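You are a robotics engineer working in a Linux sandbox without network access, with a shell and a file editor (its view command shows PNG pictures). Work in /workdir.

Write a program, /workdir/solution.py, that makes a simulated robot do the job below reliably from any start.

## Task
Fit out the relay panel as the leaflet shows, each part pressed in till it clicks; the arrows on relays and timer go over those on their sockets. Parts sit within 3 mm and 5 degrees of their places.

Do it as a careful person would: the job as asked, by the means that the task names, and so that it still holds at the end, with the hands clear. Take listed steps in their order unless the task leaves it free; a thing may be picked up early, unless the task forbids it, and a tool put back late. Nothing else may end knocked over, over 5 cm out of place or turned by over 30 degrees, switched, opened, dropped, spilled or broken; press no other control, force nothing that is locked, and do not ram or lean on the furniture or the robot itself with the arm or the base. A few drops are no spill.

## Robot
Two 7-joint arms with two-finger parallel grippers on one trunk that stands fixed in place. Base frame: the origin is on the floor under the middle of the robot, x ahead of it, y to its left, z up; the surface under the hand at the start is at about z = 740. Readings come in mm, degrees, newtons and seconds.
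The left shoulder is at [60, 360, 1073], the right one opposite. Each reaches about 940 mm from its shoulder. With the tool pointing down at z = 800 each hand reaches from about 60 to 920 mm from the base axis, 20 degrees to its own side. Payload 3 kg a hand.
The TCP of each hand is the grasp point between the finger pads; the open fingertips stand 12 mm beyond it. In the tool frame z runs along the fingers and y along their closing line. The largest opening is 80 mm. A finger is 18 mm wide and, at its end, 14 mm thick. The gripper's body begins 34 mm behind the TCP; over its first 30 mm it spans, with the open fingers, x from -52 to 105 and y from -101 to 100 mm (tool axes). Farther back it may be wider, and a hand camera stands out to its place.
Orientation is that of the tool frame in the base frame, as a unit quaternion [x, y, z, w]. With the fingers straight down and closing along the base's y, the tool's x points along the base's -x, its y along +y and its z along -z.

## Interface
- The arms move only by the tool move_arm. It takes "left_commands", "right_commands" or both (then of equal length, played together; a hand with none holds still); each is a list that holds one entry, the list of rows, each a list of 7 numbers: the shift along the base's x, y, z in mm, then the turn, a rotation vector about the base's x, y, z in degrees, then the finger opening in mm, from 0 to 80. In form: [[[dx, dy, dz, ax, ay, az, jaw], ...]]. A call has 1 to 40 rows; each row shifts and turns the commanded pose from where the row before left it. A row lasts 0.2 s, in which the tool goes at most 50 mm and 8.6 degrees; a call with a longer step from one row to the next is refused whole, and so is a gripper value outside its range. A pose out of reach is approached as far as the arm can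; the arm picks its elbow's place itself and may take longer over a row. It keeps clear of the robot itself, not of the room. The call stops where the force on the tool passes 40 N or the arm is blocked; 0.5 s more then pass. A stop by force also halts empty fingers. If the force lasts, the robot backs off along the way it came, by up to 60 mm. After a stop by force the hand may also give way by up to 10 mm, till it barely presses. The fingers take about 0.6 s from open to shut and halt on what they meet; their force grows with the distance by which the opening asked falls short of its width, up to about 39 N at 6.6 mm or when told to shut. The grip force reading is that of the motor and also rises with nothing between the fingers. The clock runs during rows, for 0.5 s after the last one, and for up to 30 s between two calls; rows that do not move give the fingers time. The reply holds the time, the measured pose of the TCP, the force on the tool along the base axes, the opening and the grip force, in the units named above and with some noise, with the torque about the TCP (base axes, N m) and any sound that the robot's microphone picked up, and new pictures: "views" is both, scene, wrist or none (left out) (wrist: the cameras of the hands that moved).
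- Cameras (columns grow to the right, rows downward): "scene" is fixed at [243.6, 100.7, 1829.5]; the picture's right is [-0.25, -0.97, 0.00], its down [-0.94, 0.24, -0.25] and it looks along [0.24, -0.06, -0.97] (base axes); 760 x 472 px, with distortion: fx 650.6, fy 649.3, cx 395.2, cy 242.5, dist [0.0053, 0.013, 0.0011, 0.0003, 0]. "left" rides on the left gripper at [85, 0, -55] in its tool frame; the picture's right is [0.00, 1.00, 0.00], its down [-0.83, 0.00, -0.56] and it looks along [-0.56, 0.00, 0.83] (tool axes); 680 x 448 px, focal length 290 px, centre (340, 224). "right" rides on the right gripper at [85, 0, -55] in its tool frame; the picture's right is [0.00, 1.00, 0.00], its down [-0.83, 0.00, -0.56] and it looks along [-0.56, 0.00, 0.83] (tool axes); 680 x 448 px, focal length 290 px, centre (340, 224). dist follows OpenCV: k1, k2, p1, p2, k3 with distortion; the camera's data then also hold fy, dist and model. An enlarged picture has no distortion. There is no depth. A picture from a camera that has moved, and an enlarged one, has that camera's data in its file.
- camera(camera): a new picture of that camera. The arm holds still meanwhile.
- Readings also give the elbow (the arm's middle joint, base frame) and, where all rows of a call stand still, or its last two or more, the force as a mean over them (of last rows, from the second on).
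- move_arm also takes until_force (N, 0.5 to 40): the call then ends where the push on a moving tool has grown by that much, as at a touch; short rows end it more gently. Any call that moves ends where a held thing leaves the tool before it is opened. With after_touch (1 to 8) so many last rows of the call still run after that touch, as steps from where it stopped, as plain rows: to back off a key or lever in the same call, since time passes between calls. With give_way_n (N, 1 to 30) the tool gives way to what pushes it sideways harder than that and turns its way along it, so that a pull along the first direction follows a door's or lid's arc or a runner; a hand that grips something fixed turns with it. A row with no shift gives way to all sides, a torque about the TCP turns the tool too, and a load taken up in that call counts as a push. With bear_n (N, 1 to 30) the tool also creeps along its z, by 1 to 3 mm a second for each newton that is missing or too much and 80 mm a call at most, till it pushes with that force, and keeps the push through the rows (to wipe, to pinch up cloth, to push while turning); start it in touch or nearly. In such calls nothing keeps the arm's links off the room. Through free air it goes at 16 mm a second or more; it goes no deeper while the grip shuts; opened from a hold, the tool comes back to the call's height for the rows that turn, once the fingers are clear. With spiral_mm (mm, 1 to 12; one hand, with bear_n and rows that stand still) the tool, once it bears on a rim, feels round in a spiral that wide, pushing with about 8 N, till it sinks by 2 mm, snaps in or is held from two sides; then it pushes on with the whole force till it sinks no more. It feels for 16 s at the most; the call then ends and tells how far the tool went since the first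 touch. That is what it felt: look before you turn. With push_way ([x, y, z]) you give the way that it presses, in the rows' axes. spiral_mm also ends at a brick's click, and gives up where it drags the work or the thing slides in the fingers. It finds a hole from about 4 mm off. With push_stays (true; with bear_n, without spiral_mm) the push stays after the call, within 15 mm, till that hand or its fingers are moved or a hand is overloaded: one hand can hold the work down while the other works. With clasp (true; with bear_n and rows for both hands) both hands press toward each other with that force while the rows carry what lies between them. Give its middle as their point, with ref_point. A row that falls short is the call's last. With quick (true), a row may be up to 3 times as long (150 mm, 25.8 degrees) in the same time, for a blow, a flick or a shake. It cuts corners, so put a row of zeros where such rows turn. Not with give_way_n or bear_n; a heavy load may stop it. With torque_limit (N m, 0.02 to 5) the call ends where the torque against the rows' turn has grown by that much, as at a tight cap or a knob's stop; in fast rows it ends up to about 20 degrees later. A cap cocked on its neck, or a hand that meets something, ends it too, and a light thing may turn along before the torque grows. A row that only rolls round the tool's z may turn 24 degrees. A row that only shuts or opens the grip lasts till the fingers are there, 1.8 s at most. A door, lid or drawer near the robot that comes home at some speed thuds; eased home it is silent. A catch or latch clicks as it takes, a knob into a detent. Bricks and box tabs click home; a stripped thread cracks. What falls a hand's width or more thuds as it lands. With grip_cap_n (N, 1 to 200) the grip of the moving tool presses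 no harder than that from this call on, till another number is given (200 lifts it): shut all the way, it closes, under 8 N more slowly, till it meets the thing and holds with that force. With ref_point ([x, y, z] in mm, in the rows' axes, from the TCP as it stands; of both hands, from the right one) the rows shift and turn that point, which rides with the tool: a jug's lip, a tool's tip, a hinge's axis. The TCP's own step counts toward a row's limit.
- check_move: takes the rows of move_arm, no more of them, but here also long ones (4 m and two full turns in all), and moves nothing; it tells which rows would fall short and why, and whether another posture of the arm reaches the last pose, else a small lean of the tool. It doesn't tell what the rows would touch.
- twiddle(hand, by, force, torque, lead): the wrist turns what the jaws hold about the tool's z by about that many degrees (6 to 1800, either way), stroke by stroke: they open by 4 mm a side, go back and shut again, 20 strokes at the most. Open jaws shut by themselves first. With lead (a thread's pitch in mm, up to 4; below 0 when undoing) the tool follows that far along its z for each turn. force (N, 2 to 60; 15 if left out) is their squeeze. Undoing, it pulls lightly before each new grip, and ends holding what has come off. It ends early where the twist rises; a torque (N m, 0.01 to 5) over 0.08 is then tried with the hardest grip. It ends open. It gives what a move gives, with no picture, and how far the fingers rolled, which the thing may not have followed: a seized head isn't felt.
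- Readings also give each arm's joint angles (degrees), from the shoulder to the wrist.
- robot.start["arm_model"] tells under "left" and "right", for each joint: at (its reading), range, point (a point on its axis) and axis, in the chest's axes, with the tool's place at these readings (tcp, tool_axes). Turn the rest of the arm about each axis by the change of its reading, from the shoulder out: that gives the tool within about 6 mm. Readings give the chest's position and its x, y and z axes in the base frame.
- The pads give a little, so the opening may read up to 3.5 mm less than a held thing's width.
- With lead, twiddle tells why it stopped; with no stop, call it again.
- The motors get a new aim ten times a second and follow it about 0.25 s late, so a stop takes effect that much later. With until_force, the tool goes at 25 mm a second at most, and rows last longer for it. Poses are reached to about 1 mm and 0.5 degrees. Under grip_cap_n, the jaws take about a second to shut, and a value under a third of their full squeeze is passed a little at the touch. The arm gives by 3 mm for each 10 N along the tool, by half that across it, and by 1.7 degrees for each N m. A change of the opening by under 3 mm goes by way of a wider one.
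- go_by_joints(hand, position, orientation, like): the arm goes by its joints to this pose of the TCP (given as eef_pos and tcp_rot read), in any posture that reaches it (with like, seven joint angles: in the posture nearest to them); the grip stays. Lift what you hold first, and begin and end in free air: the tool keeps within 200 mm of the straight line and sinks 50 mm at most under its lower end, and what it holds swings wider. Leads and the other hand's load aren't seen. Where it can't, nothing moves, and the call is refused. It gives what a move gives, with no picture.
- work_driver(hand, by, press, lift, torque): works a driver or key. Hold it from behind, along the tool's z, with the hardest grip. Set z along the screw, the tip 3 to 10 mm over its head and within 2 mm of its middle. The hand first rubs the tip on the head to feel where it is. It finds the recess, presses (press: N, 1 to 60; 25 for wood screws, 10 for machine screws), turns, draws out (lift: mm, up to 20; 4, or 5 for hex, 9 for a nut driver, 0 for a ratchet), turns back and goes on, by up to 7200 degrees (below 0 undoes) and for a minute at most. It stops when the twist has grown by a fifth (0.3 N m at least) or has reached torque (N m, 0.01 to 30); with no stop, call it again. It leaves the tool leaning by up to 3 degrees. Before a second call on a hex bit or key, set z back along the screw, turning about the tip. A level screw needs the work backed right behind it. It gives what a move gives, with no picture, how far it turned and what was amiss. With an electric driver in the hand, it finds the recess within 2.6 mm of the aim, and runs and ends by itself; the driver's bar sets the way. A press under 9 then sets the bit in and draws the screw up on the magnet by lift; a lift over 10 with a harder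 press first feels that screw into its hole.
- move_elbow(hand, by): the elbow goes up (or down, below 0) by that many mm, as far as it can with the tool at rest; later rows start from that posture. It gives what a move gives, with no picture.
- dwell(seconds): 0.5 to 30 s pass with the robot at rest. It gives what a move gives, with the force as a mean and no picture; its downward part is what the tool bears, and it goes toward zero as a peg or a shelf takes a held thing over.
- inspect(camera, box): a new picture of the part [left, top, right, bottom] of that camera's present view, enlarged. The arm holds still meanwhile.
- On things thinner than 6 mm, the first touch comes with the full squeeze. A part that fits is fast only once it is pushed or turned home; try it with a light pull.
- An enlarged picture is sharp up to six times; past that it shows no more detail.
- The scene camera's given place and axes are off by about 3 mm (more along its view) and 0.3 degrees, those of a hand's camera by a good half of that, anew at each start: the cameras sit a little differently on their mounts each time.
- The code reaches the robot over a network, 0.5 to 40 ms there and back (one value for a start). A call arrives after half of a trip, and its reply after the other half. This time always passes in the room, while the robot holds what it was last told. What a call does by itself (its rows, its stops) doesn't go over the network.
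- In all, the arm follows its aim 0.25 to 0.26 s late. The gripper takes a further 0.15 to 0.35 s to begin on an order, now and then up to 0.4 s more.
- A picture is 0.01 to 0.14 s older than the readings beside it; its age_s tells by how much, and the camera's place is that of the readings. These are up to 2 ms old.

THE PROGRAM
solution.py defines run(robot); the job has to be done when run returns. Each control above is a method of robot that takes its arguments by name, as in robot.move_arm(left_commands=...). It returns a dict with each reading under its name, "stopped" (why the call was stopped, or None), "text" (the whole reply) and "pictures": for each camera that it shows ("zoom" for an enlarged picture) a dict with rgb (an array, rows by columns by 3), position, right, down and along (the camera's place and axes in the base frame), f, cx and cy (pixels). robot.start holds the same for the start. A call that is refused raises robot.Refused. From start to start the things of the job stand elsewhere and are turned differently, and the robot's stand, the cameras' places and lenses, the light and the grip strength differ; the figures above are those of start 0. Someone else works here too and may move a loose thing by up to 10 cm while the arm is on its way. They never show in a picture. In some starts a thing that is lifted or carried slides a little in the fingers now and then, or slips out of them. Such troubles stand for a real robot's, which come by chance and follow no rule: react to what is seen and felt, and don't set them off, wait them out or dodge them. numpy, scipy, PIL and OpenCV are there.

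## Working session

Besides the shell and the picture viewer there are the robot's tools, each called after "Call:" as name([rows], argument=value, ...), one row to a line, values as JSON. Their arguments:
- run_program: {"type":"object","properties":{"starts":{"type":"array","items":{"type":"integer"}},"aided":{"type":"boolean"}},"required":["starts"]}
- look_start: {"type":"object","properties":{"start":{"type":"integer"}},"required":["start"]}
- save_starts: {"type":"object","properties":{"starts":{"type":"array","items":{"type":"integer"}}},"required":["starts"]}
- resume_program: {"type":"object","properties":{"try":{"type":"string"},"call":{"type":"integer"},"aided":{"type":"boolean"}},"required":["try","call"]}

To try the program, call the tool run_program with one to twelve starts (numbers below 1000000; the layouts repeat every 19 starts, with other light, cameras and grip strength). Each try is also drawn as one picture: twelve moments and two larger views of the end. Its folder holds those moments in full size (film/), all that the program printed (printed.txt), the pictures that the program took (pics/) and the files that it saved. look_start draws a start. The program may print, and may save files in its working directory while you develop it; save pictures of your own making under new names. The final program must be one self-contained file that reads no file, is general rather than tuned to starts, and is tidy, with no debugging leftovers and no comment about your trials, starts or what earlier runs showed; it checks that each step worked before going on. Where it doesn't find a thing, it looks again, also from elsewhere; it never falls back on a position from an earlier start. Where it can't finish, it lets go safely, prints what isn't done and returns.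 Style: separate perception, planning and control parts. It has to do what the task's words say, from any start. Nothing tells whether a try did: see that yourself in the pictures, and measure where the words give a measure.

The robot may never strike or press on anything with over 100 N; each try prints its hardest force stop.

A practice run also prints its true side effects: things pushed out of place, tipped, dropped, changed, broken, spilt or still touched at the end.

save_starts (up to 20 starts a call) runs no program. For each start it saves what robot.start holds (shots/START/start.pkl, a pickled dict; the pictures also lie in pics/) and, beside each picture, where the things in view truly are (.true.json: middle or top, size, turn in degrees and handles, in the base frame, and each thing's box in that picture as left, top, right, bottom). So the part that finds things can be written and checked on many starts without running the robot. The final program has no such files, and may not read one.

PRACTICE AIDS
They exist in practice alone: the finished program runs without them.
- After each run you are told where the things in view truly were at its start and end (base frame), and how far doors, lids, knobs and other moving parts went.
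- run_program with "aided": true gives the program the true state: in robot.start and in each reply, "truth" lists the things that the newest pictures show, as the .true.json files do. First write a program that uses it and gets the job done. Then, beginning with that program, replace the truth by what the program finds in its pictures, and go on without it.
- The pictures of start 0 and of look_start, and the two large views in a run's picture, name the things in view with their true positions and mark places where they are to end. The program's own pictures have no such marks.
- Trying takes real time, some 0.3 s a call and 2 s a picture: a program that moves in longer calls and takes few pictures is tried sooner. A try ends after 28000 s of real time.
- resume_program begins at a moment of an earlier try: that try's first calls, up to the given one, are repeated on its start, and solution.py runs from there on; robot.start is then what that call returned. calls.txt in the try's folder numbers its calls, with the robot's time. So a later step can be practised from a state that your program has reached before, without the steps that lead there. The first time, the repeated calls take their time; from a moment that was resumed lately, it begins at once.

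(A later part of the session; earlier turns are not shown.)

View /workdir/tmp/m0.png

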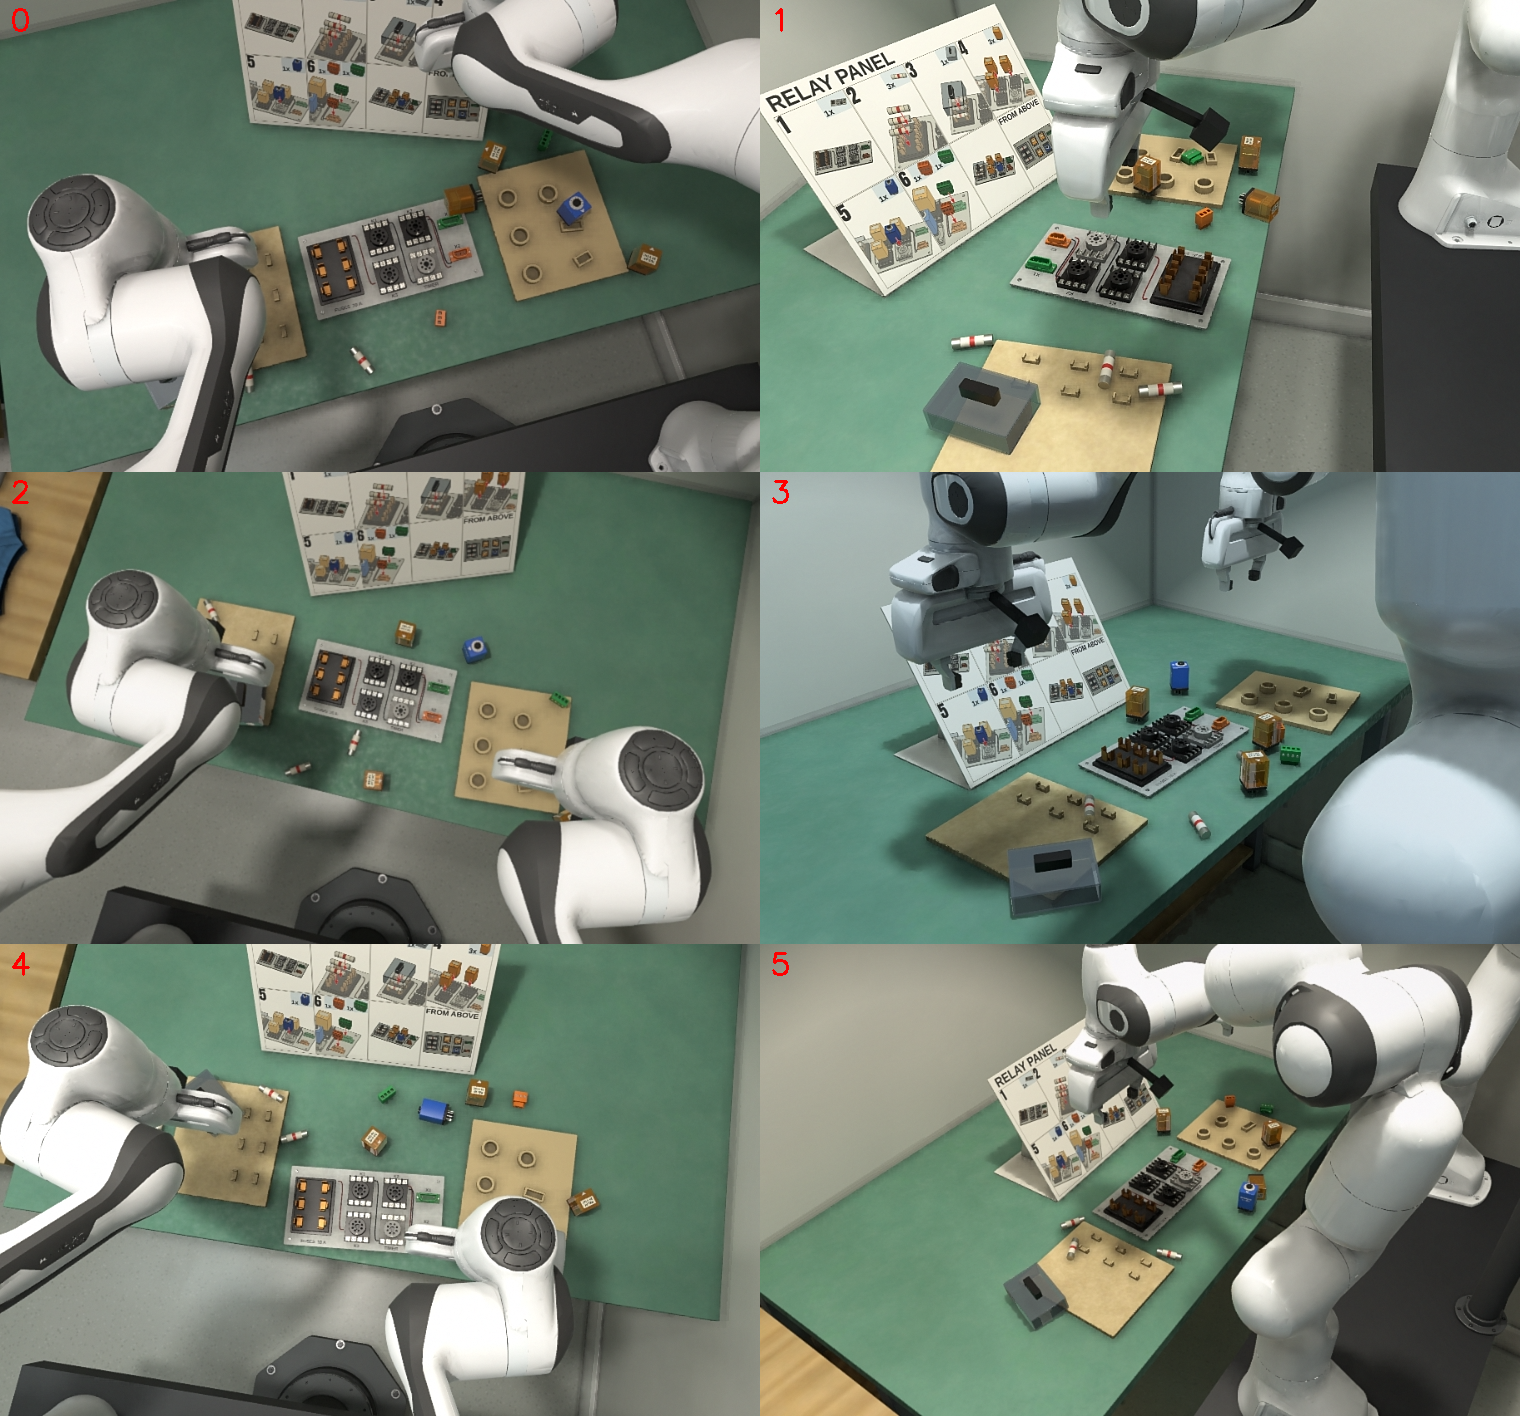

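View /workdir/tmp/m1.png

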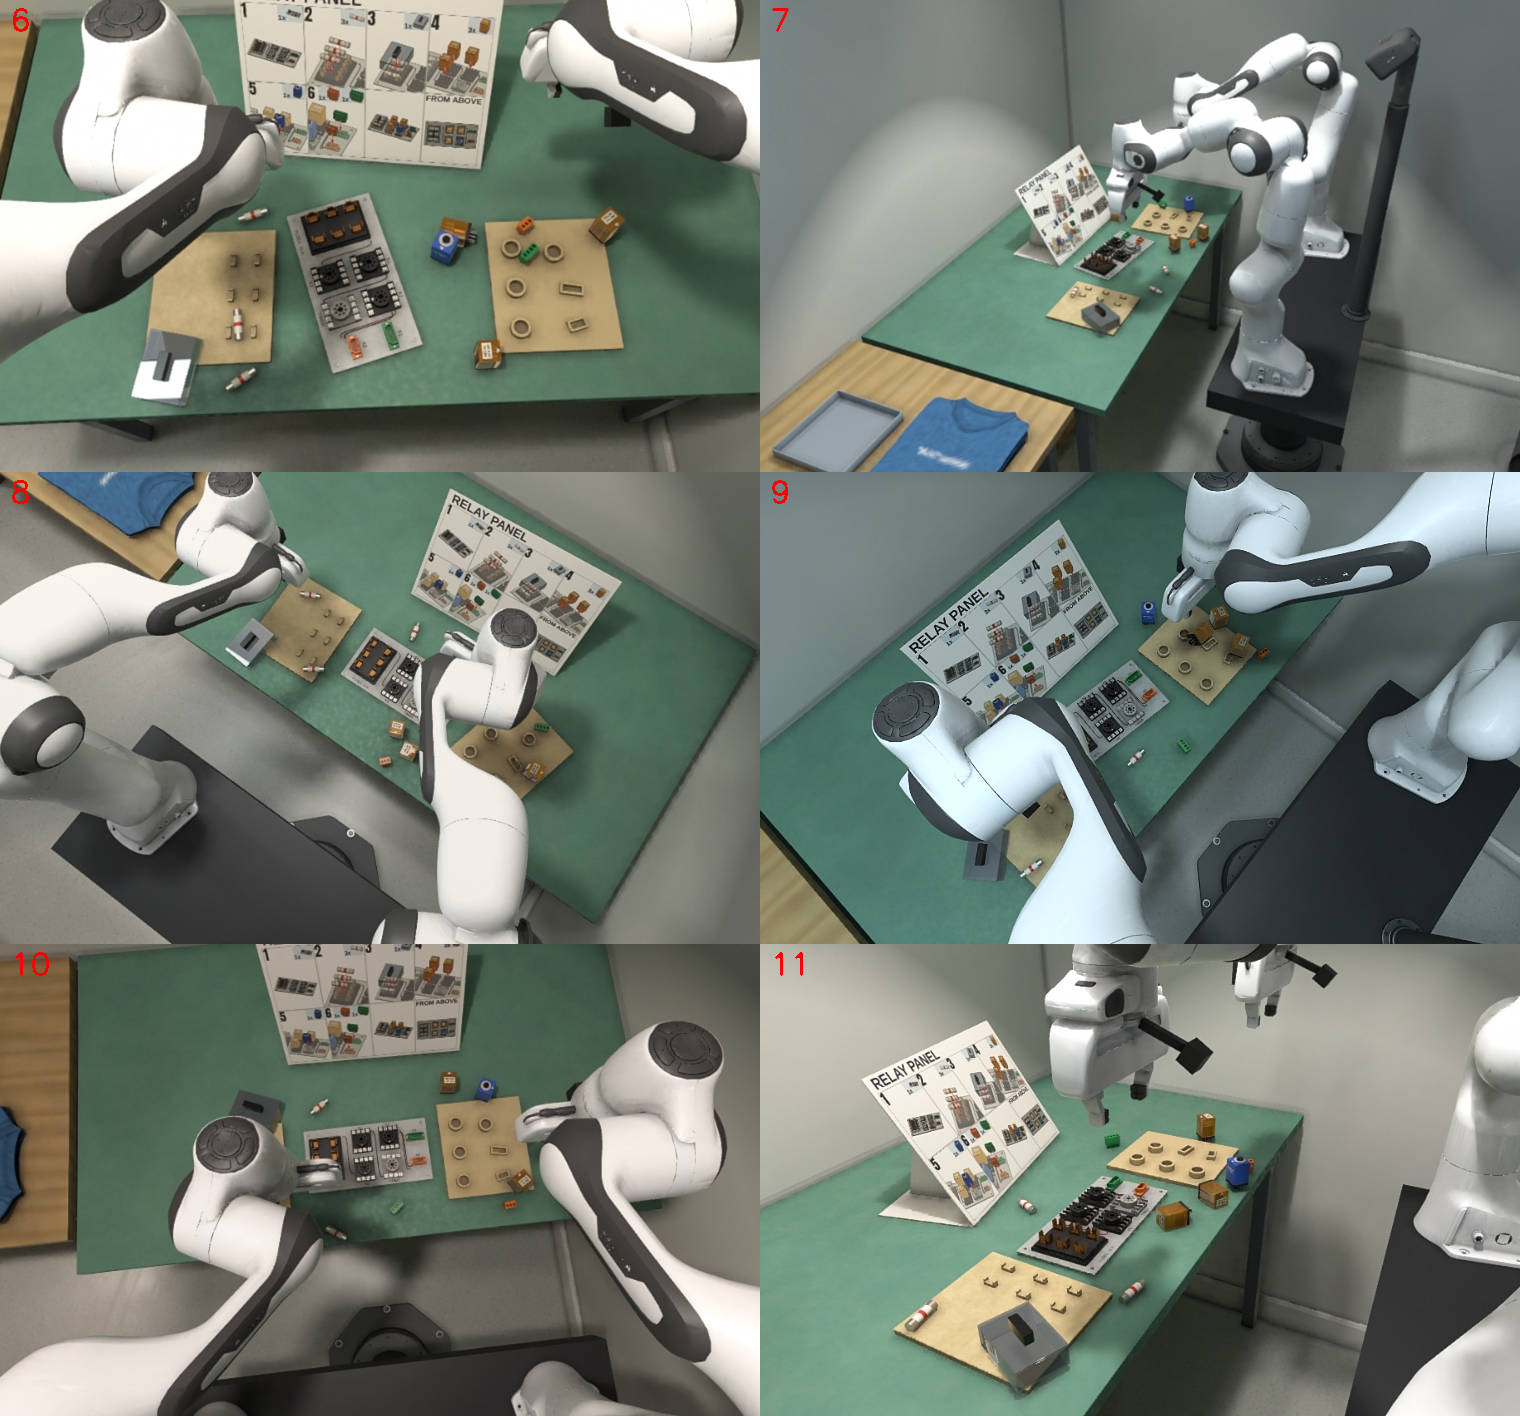

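View /workdir/tmp/m2.png

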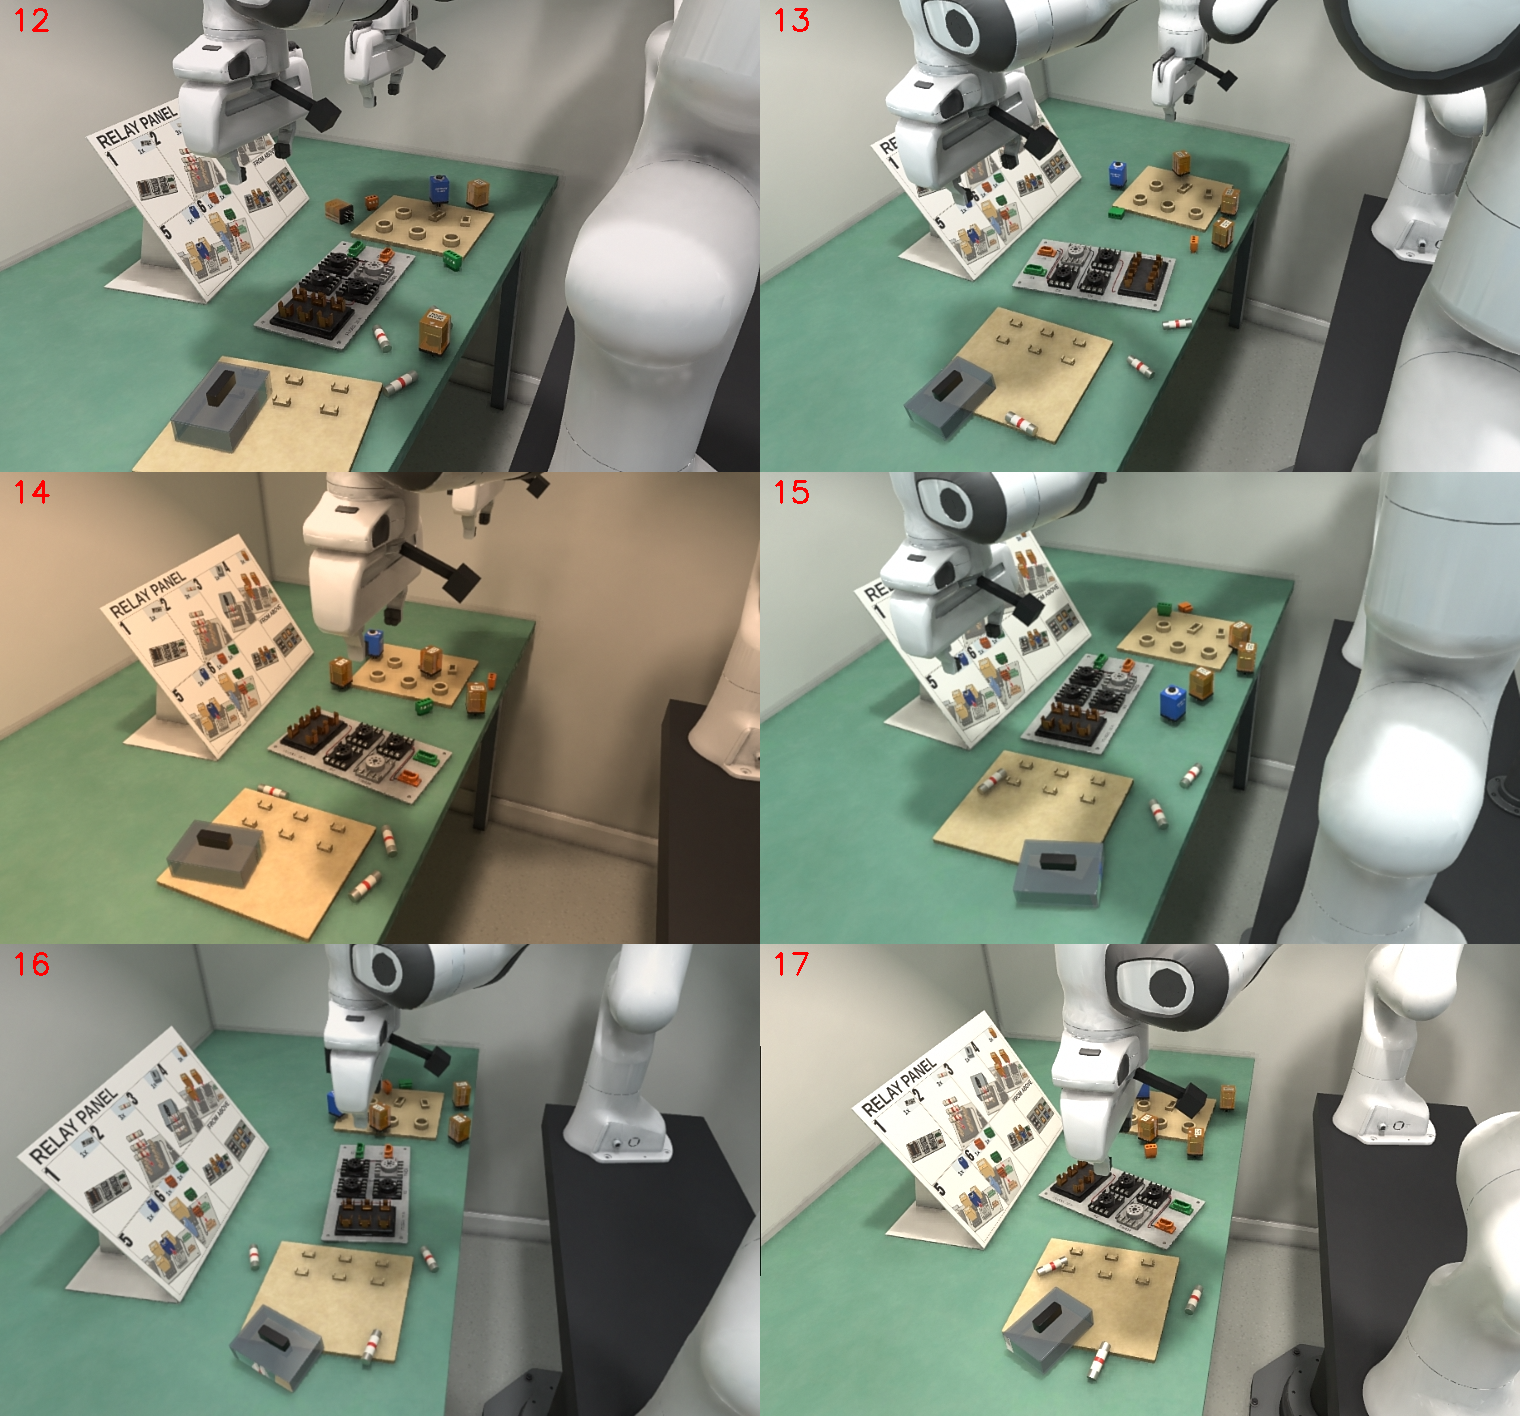

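```bash
cd /workdir; cat > solution.py <<'E'
import numpy as np, pickle
from scipy.spatial.transform import Rotation as Rot
def goto(robot,st,hand,p,R,jaw=80,views=None):
    p0=np.array(st[hand+'_eef_pos']);R0=Rot.from_quat(st[hand+'_tcp_rot'])
    d=np.array(p)-p0; rv=(R*R0.inv()).as_rotvec(degrees=True)
    n=int(max(1,np.ceil(np.linalg.norm(d)/45),np.ceil(np.linalg.norm(rv)/8)))
    rows=[[*(d/n),*(rv/n),jaw]]*n
    kw={hand+'_commands':[[list(map(float,r)) for r in rows]]}
    if views: kw['views']=views
    r=robot.move_arm(**kw); print(r['text']); return r
DOWN=Rot.from_quat([0,1,0,0])
def run(robot):
    st=robot.start
    print([k for k in dir(robot) if not k.startswith('_')])
    r=robot.inspect(camera='scene',box=[0,0,320,300])
    print(r['text'], {k:v for k,v in r['pictures']['zoom'].items() if k!='rgb'}, r['pictures']['zoom']['rgb'].shape)
    robot.inspect(camera='scene',box=[70,40,200,170])
    robot.inspect(camera='scene',box=[170,30,300,160])
    robot.inspect(camera='scene',box=[80,160,210,290])
    robot.inspect(camera='scene',box=[190,100,320,230])
    st=goto(robot,st,'left',[450,300,1050],DOWN)
    # camera straight down over the panel
    R=Rot.from_euler('y',34.2,degrees=True)*DOWN
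    cam=np.array([528,-87,1000.])
    p=cam-R.apply([85,0,-55])
    st=goto(robot,st,'right',p,R,views='wrist')
    for b in ([200,20,480,220],[200,130,480,330],[200,230,480,430]):
        r=robot.inspect(camera='right',box=b)
        print({k:v for k,v in r['pictures']['zoom'].items() if k!='rgb'}, r['pictures']['zoom']['rgb'].shape)
E
```

```text
(no output)
```

Call:
run_program(starts=[1], aided=true)

```text
start 1: the program ran to its end; ended at 5 s after 10 calls; force stops 0; side effects: none; picture: runs/002_start1/film.png
truly, at the start (base frame, mm): relay panel middle [528.0, -87.0, 759.0], turned -4.0 degrees; cartridge fuse middle [421.0, 117.0, 757.0], turned 22.0 degrees; cartridge fuse middle [676.0, 93.0, 747.0], turned -156.0 degrees; cartridge fuse middle [491.0, 103.0, 757.0], turned 98.0 degrees; fuse cover middle [607.0, 197.0, 775.0], turned -95.0 degrees; amber relay middle [543.0, -283.0, 781.0], turned 159.0 degrees; amber relay middle [388.0, -409.0, 771.0], turned -87.0 degrees; amber relay middle [358.0, -289.0, 757.0], turned -109.0 degrees; blue timer middle [641.0, -429.0, 784.0], turned 59.0 degrees; green terminal plug middle [488.0, -404.0, 757.0], turned -122.0 degrees; orange terminal plug middle [435.0, -229.0, 754.0], turned 54.0 degrees; fuse board middle [526.0, 176.0, 750.0], turned -86.0 degrees; relay board middle [531.0, -380.0, 752.0], turned -89.0 degrees
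truly, at the end (base frame, mm): relay panel middle [528.0, -87.0, 759.0], turned -4.0 degrees; cartridge fuse middle [421.0, 117.0, 757.0], turned 22.0 degrees; cartridge fuse middle [676.0, 93.0, 747.0], turned -156.0 degrees; cartridge fuse middle [491.0, 103.0, 757.0], turned 98.0 degrees; fuse cover middle [607.0, 197.0, 775.0], turned -95.0 degrees; amber relay middle [543.0, -283.0, 781.0], turned 159.0 degrees; amber relay middle [388.0, -409.0, 771.0], turned -87.0 degrees; amber relay middle [358.0, -289.0, 757.0], turned -109.0 degrees; orange terminal plug middle [435.0, -229.0, 754.0], turned 54.0 degrees; relay panel leaflet middle [854.0, -186.0, 873.0], turned -110.0 degrees; fuse board middle [526.0, 176.0, 750.0], turned -86.0 degrees; relay board middle [531.0, -380.0, 752.0], turned -89.0 degrees
, 'right': array([-0.97  , -0.2429,  0.    ]), 'down': array([-0.1524,  0.6085, -0.7788]), 'along': array([ 0.1892, -0.7555, -0.6273]), 'f': 1022.9, 'cx': 622.5, 'cy': 382.0, 'age_s': 0.04} (473, 760, 3)
time: 2.0
left_eef_pos: [448.7, 296.3, 1051.3]
left_tcp_rot: [0.0, 1.0, -0.002, 0.001]
left_wrist_force: [0.5, -0.3, 0.3]
left_ft_torque: [0.03, 0.0, 0.0]
left_width: 80.0
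left_gripper_force: 0.1
left_joint angles: [17.7, -26.1, -8.1, 148.0, -3.9, 57.8, 12.5]
left_elbow: [0.7, 391.7, 1393.0]
right_eef_pos: [470.3, -385.9, 1085.6]
right_tcp_rot: [0.0, 1.0, 0.0, 0.0]
right_wrist_force: [-0.2, -1.0, -0.5]
right_ft_torque: [0.02, 0.04, 0.02]
right_width: 79.9
right_gripper_force: 0.1
right_joint angles: [-4.0, -24.6, 0.4, 141.8, 0.2, 62.8, -3.8]
right_elbow: [5.6, -355.2, 1395.1]
left joints allow a turn about the tool's z of: [270.0, -160.0]
chest position: [-0.0, -0.0, 1073.0]
chest axes: [[1.0, 0.0001, -0.0001], [-0.0001, 1.0, 0.0002], [0.0001, -0.0002, 1.0]]
time: 4.4
left_eef_pos: [448.8, 295.8, 1051.3]
left_tcp_rot: [0.0, 1.0, 0.0, 0.001]
left_wrist_force: [0.0, -0.2, 0.5]
left_ft_torque: [0.04, 0.0, 0.02]
left_width: 80.0
left_gripper_force: 0.1
left_joint angles: [17.7, -25.9, -7.9, 147.9, -4.1, 57.8, 12.8]
left_elbow: [-0.2, 389.5, 1392.0]
right_eef_pos: [569.0, -89.1, 905.4]
right_tcp_rot: [-0.001, 0.956, 0.001, -0.295]
right_wrist_force: [0.5, -0.4, 0.0]
right_ft_torque: [0.02, -0.03, -0.01]
right_width: 79.9
right_gripper_force: 0.1
right_joint angles: [11.7, 36.0, 14.5, 91.4, 5.8, 84.9, 23.7]
right_elbow: [301.9, -290.2, 1280.2]
right joints allow a turn about the tool's z of: [100.0, -270.0]
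chest position: [-0.3, 0.1, 1073.0]
chest axes: [[1.0, 0.0001, 0.0002], [-0.0001, 1.0, 0.0001], [-0.0002, -0.0001, 1.0]]
{'position': array([529.5, -88.7, 999.1]), 'right': array([-1.e-04,  1.e+00,  2.e-04]), 'down': array([ 1.0e+00,  1.0e-04, -2.6e-03]), 'along': array([-2.6e-03,  2.0e-04, -1.0e+00]), 'f': 649.9, 'cx': 340.0, 'cy': 457.0, 'age_s': 0.042} (448, 680, 3)
{'position': array([529.5, -88.6, 999. ]), 'right': array([-2.e-04,  1.e+00,  6.e-04]), 'down': array([ 1.0e+00,  2.0e-04, -2.7e-03]), 'along': array([-2.7e-03,  6.0e-04, -1.0e+00]), 'f': 649.9, 'cx': 340.0, 'cy': 210.6, 'age_s': 0.048} (448, 680, 3)
{'position': array([529.3, -88.7, 999. ]), 'right': array([-2.e-04,  1.e+00,  1.e-03]), 'down': array([ 1.0e+00,  2.0e-04, -2.4e-03]), 'along': array([-0.0024,  0.001 , -1.    ]), 'f': 649.9, 'cx': 340.0, 'cy': -13.4, 'age_s': 0.042} (448, 680, 3)
```

```bash
cd /workdir; ls -R runs/002_start1; cat runs/002_start1/calls.txt; head -30 runs/002_start1/printed.txt; cd runs/002_start1/pics; python3 -c "
import cv2,numpy as np,glob
f=sorted(glob.glob('*zoom*.png'));print(f)
ims=[cv2.imread(x) for x in f]
print([i.shape for i in ims])
cv2.imwrite('/workdir/tmp/a.png',np.vstack([np.hstack(ims[1:3]),np.hstack(ims[3:5])]))
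cv2.imwrite('/workdir/tmp/b.png',np.vstack(ims[5:8]))
"
```

```text
runs/002_start1:
calls.txt
film
film.png
pics
printed.txt
solution.py

runs/002_start1/film:
00_0s.png
01_0s.png
02_0s.png
03_0s.png
04_0s.png
05_0s.png
06_5s.png
07_5s.png
08_5s.png
09_5s.png
10_5s.png
11_5s.png

runs/002_start1/pics:
000_left.json
000_left.png
000_right.json
000_right.png
000_scene.json
000_scene.png
001_zoom.json
001_zoom.png
002_zoom.json
002_zoom.png
003_zoom.json
003_zoom.png
004_zoom.json
004_zoom.png
005_zoom.json
005_zoom.png
007_right.json
007_right.png
008_zoom.json
008_zoom.png
009_zoom.json
009_zoom.png
010_zoom.json
010_zoom.png
1 0.1 s inspect
2 0.1 s inspect
3 0.2 s inspect
4 0.2 s inspect
5 0.3 s inspect
6 2.0 s move_arm
7 4.4 s move_arm
8 4.4 s inspect
9 4.5 s inspect
10 4.5 s inspect
['Refused', 'start']
1.57 times; it has an f, cx and cy of its own {'position': array([ 306.6,  596.9, 1378.1]), 'right': array([-0.97  , -0.2429,  0.    ]), 'down': array([-0.1524,  0.6085, -0.7788]), 'along': array([ 0.1892, -0.7555, -0.6273]), 'f': 1022.9, 'cx': 622.5, 'cy': 382.0, 'age_s': 0.04} (473, 760, 3)
time: 2.0
left_eef_pos: [448.7, 296.3, 1051.3]
left_tcp_rot: [0.0, 1.0, -0.002, 0.001]
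left_wrist_force: [0.5, -0.3, 0.3]
left_ft_torque: [0.03, 0.0, 0.0]
left_width: 80.0
left_gripper_force: 0.1
left_joint angles: [17.7, -26.1, -8.1, 148.0, -3.9, 57.8, 12.5]
left_elbow: [0.7, 391.7, 1393.0]
right_eef_pos: [470.3, -385.9, 1085.6]
right_tcp_rot: [0.0, 1.0, 0.0, 0.0]
right_wrist_force: [-0.2, -1.0, -0.5]
right_ft_torque: [0.02, 0.04, 0.02]
right_width: 79.9
right_gripper_force: 0.1
right_joint angles: [-4.0, -24.6, 0.4, 141.8, 0.2, 62.8, -3.8]
right_elbow: [5.6, -355.2, 1395.1]
left joints allow a turn about the tool's z of: [270.0, -160.0]
chest position: [-0.0, -0.0, 1073.0]
chest axes: [[1.0, 0.0001, -0.0001], [-0.0001, 1.0, 0.0002], [0.0001, -0.0002, 1.0]]
time: 4.4
left_eef_pos: [448.8, 295.8, 1051.3]
left_tcp_rot: [0.0, 1.0, 0.0, 0.001]
left_wrist_force: [0.0, -0.2, 0.5]
left_ft_torque: [0.04, 0.0, 0.02]
left_width: 80.0
left_gripper_force: 0.1
left_joint angles: [17.7, -25.9, -7.9, 147.9, -4.1, 57.8, 12.8]
['001_zoom.png', '002_zoom.png', '003_zoom.png', '004_zoom.png', '005_zoom.png', '008_zoom.png', '009_zoom.png', '010_zoom.png']
[(473, 760, 3), (473, 760, 3), (473, 760, 3), (473, 760, 3), (473, 760, 3), (448, 680, 3), (448, 680, 3), (448, 680, 3)]
```

View /workdir/tmp/a.png

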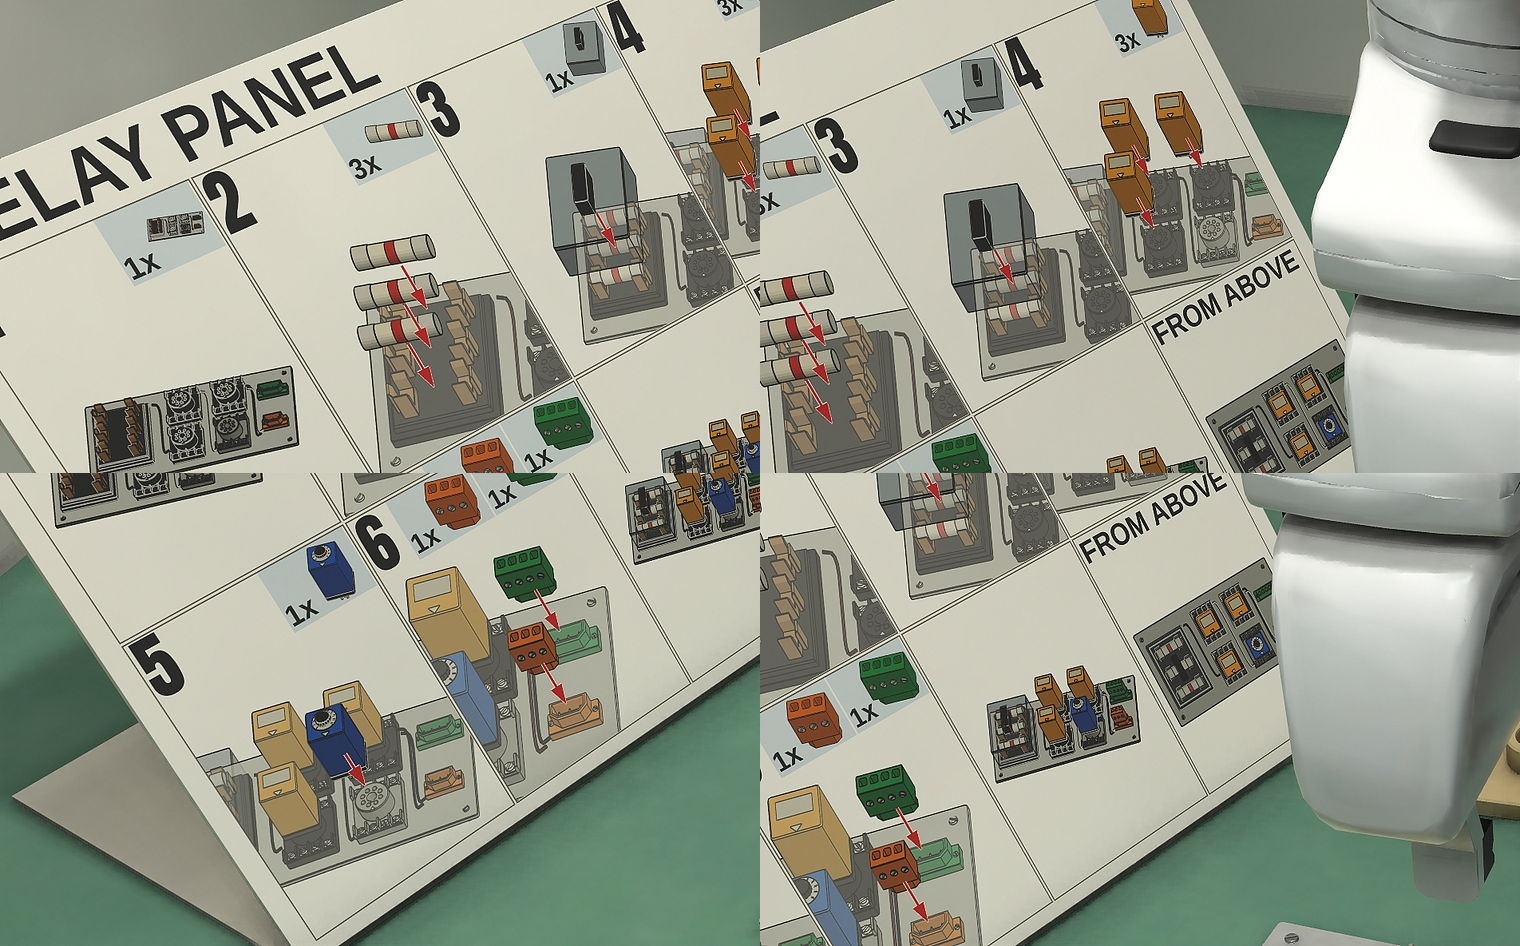

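View /workdir/tmp/b.png

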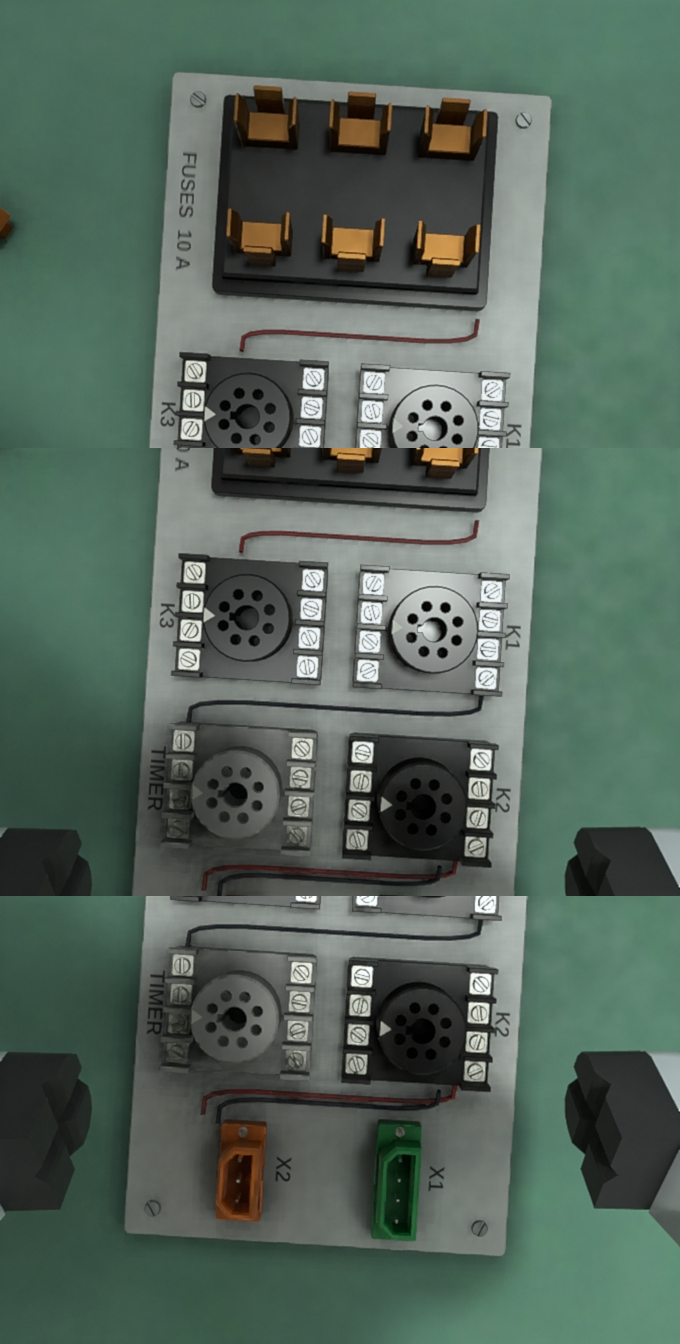

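```bash
cd /workdir; python3 -c "import torch" ; pip list 2>/dev/null | head -40; cat > dev.py <<'E'
import numpy as np, pickle, os
from scipy.spatial.transform import Rotation as Rot
DOWN=Rot.from_quat([0,1,0,0])
CAM=np.array([85.,0,-55]); ALONG=np.array([-0.5625,0,0.8267])
def ori(yaw,tilt=0): return Rot.from_euler('z',yaw,degrees=True)*Rot.from_euler('y',tilt,degrees=True)*DOWN
class Dev:
    def __init__(s,robot):
        s.r=robot; s.st=robot.start; s.jaw={h:s.st[h+'_width'] if s.st[h+'_gripper_force']<3 else 0 for h in('left','right')}; s.shots=[]
        s.cmd={h:s.pose(h) for h in('left','right')}
    def pose(s,h): return np.array(s.st[h+'_eef_pos']),Rot.from_quat(s.st[h+'_tcp_rot'])
    def rows(s,h,rows,show=False,**kw):
        kw[h+'_commands']=[[list(map(float,r)) for r in rows]]
        s.st=s.r.move_arm(**kw)
        if s.st['stopped'] or show: s.show(h)
        return s.st
    def show(s,h):
        st=s.st
        extra=[l for l in st['text'].split('\n') if not l.startswith(('left','right','chest','time'))]
        print(st['time'],st[h+'_eef_pos'],'F',st[h+'_wrist_force'],'T',st[h+'_ft_torque'],'w',st[h+'_width'],'g',st[h+'_gripper_force'],st['stopped'],extra)
    def goto(s,h,p,R=None,jaw=None,step=45,hold=0,**kw):
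        if jaw is not None: s.jaw[h]=jaw
        p0,R0=s.pose(h)
        if R is None: R=R0
        d=np.array(p)-p0; rv=(R*R0.inv()).as_rotvec(degrees=True)
        n=int(max(1,np.ceil(np.linalg.norm(d)/step),np.ceil(np.linalg.norm(rv)/8)))
        return s.rows(h,[[*(d/n),*(rv/n),min(80,s.jaw[h])]]*n+[[0]*6+[min(80,s.jaw[h])]]*hold,**kw)
    def view(s,h,target,dist,yaw,tilt):
        R=ori(yaw,tilt)
        cam=np.array(target)-R.apply(ALONG)*dist
        s.goto(h,cam-R.apply(CAM),R,hold=2)
    def zoom(s,h,target,size,tag=''):
        p,R=s.pose(h)
        q=R.inv().apply(np.array(target)-p)-CAM
        z=q@ALONG; u=340+290*q[1]/z; v=224+290*(q@np.array([-0.8267,0,-0.5625]))/z
        hh=max(290*size/z/2,224/6); hw=hh*680/448
        u=np.clip(u,hw,680-hw); v=np.clip(v,hh,448-hh)
        r=s.r.inspect(camera=h,box=[int(u-hw),int(v-hh),int(u+hw),int(v+hh)])
        pic=r['pictures']['zoom']; pic['tag']=tag; pic['tcp']=(p,R.as_matrix()); pic['hand']=h; pic['truth']=r.get('truth'); s.shots.append(pic); return pic
    def save(s): pickle.dump(s.shots,open('shots.pkl','wb'))
E
cat > solution.py <<'E'
import sys,os; sys.path.insert(0,'/workdir')
from dev import *
def run(robot):
    print(os.getcwd(), os.cpu_count())
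    d=Dev(robot)
    d.goto('left',[450,350,1050],DOWN)
    for name,t,size in [('relayL',[358,-289,757],90),('relay',[543,-283,781],90),('timer',[641,-429,784],90),('green',[488,-404,757],55),('orange',[435,-229,754],55)]:
        for yaw,tilt in [(0,34),(-70,-20),(0,-20),(70,-20)]:
            d.view('right',t,260 if tilt<0 else 220,yaw,tilt); d.zoom('right',t,size,name)
    d.goto('right',[450,-350,1050],DOWN)
    for name,t,size in [('fuse',[421,117,757],70),('cover',[607,197,775],140)]:
        for yaw,tilt in [(0,34),(-60,-15),(0,-15),(70,-15)]:
            d.view('left',t,260 if tilt<0 else 220,yaw,tilt); d.zoom('left',t,size,name)
    d.save()
E
```

```text
Traceback (most recent call last):
  File "<string>", line 1, in <module>
    import torch
ModuleNotFoundError: No module named 'torch'
```

Call:
run_program(starts=[1])

```text
start 1: the program ran to its end; ended at 81 s after 58 calls; force stops 0; side effects: none; picture: runs/003_start1/film.png
truly, at the start (base frame, mm): relay panel middle [528.0, -87.0, 759.0], turned -4.0 degrees; cartridge fuse middle [421.0, 117.0, 757.0], turned 22.0 degrees; cartridge fuse middle [676.0, 93.0, 747.0], turned -156.0 degrees; cartridge fuse middle [491.0, 103.0, 757.0], turned 98.0 degrees; fuse cover middle [607.0, 197.0, 775.0], turned -95.0 degrees; amber relay middle [543.0, -283.0, 781.0], turned 159.0 degrees; amber relay middle [388.0, -409.0, 771.0], turned -87.0 degrees; amber relay middle [358.0, -289.0, 757.0], turned -109.0 degrees; blue timer middle [641.0, -429.0, 784.0], turned 59.0 degrees; green terminal plug middle [488.0, -404.0, 757.0], turned -122.0 degrees; orange terminal plug middle [435.0, -229.0, 754.0], turned 54.0 degrees; fuse board middle [526.0, 176.0, 750.0],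 turned -86.0 degrees; relay board middle [531.0, -380.0, 752.0], turned -89.0 degrees
truly, at the end (base frame, mm): relay panel middle [528.0, -87.0, 759.0], turned -4.0 degrees; cartridge fuse middle [421.0, 117.0, 757.0], turned 22.0 degrees; cartridge fuse middle [676.0, 93.0, 747.0], turned -156.0 degrees; cartridge fuse middle [491.0, 103.0, 757.0], turned 98.0 degrees; fuse cover middle [607.0, 197.0, 775.0], turned -95.0 degrees; amber relay middle [543.0, -283.0, 781.0], turned 159.0 degrees; amber relay middle [388.0, -409.0, 771.0], turned -87.0 degrees; amber relay middle [358.0, -289.0, 757.0], turned -109.0 degrees; blue timer middle [641.0, -429.0, 784.0], turned 59.0 degrees; green terminal plug middle [488.0, -404.0, 757.0], turned -122.0 degrees; orange terminal plug middle [435.0, -229.0, 754.0], turned 54.0 degrees; fuse board middle [526.0, 176.0, 750.0], turned -86.0 degrees; relay board middle [531.0, -380.0, 752.0], turned -89.0 degrees; relay panel leaflet middle [854.0, -186.0, 873.0], turned -110.0 degrees
/workdir/runs/003_start1 2
```

```bash
cd /workdir; cat > tmp/mm.py <<'E'
import pickle,cv2,numpy as np,sys
S=pickle.load(open(sys.argv[1],'rb'))
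idx=eval(sys.argv[2]); ncol=int(sys.argv[3]); sz=int(sys.argv[4])
ims=[]
for i in idx:
    im=S[i]['rgb'][:,:,::-1]; w=im.shape[1]; h=im.shape[0]
    im=im[:,(w-h)//2:(w+h)//2] if len(sys.argv)<6 else im
    im=cv2.resize(im,(sz*im.shape[1]//im.shape[0],sz),interpolation=cv2.INTER_AREA).copy(); cv2.putText(im,str(i),(5,18),0,0.6,(0,0,255),2); ims.append(im)
while len(ims)%ncol: ims.append(ims[0]*0)
cv2.imwrite('tmp/a.png',np.vstack([np.hstack(ims[i:i+ncol]) for i in range(0,len(ims),ncol)]))
E
python3 tmp/mm.py runs/003_start1/shots.pkl "range(12)" 4 400; cp tmp/a.png tmp/b.png;  python3 tmp/mm.py runs/003_start1/shots.pkl "range(12,28)" 4 400
```

```text
(no output)
```

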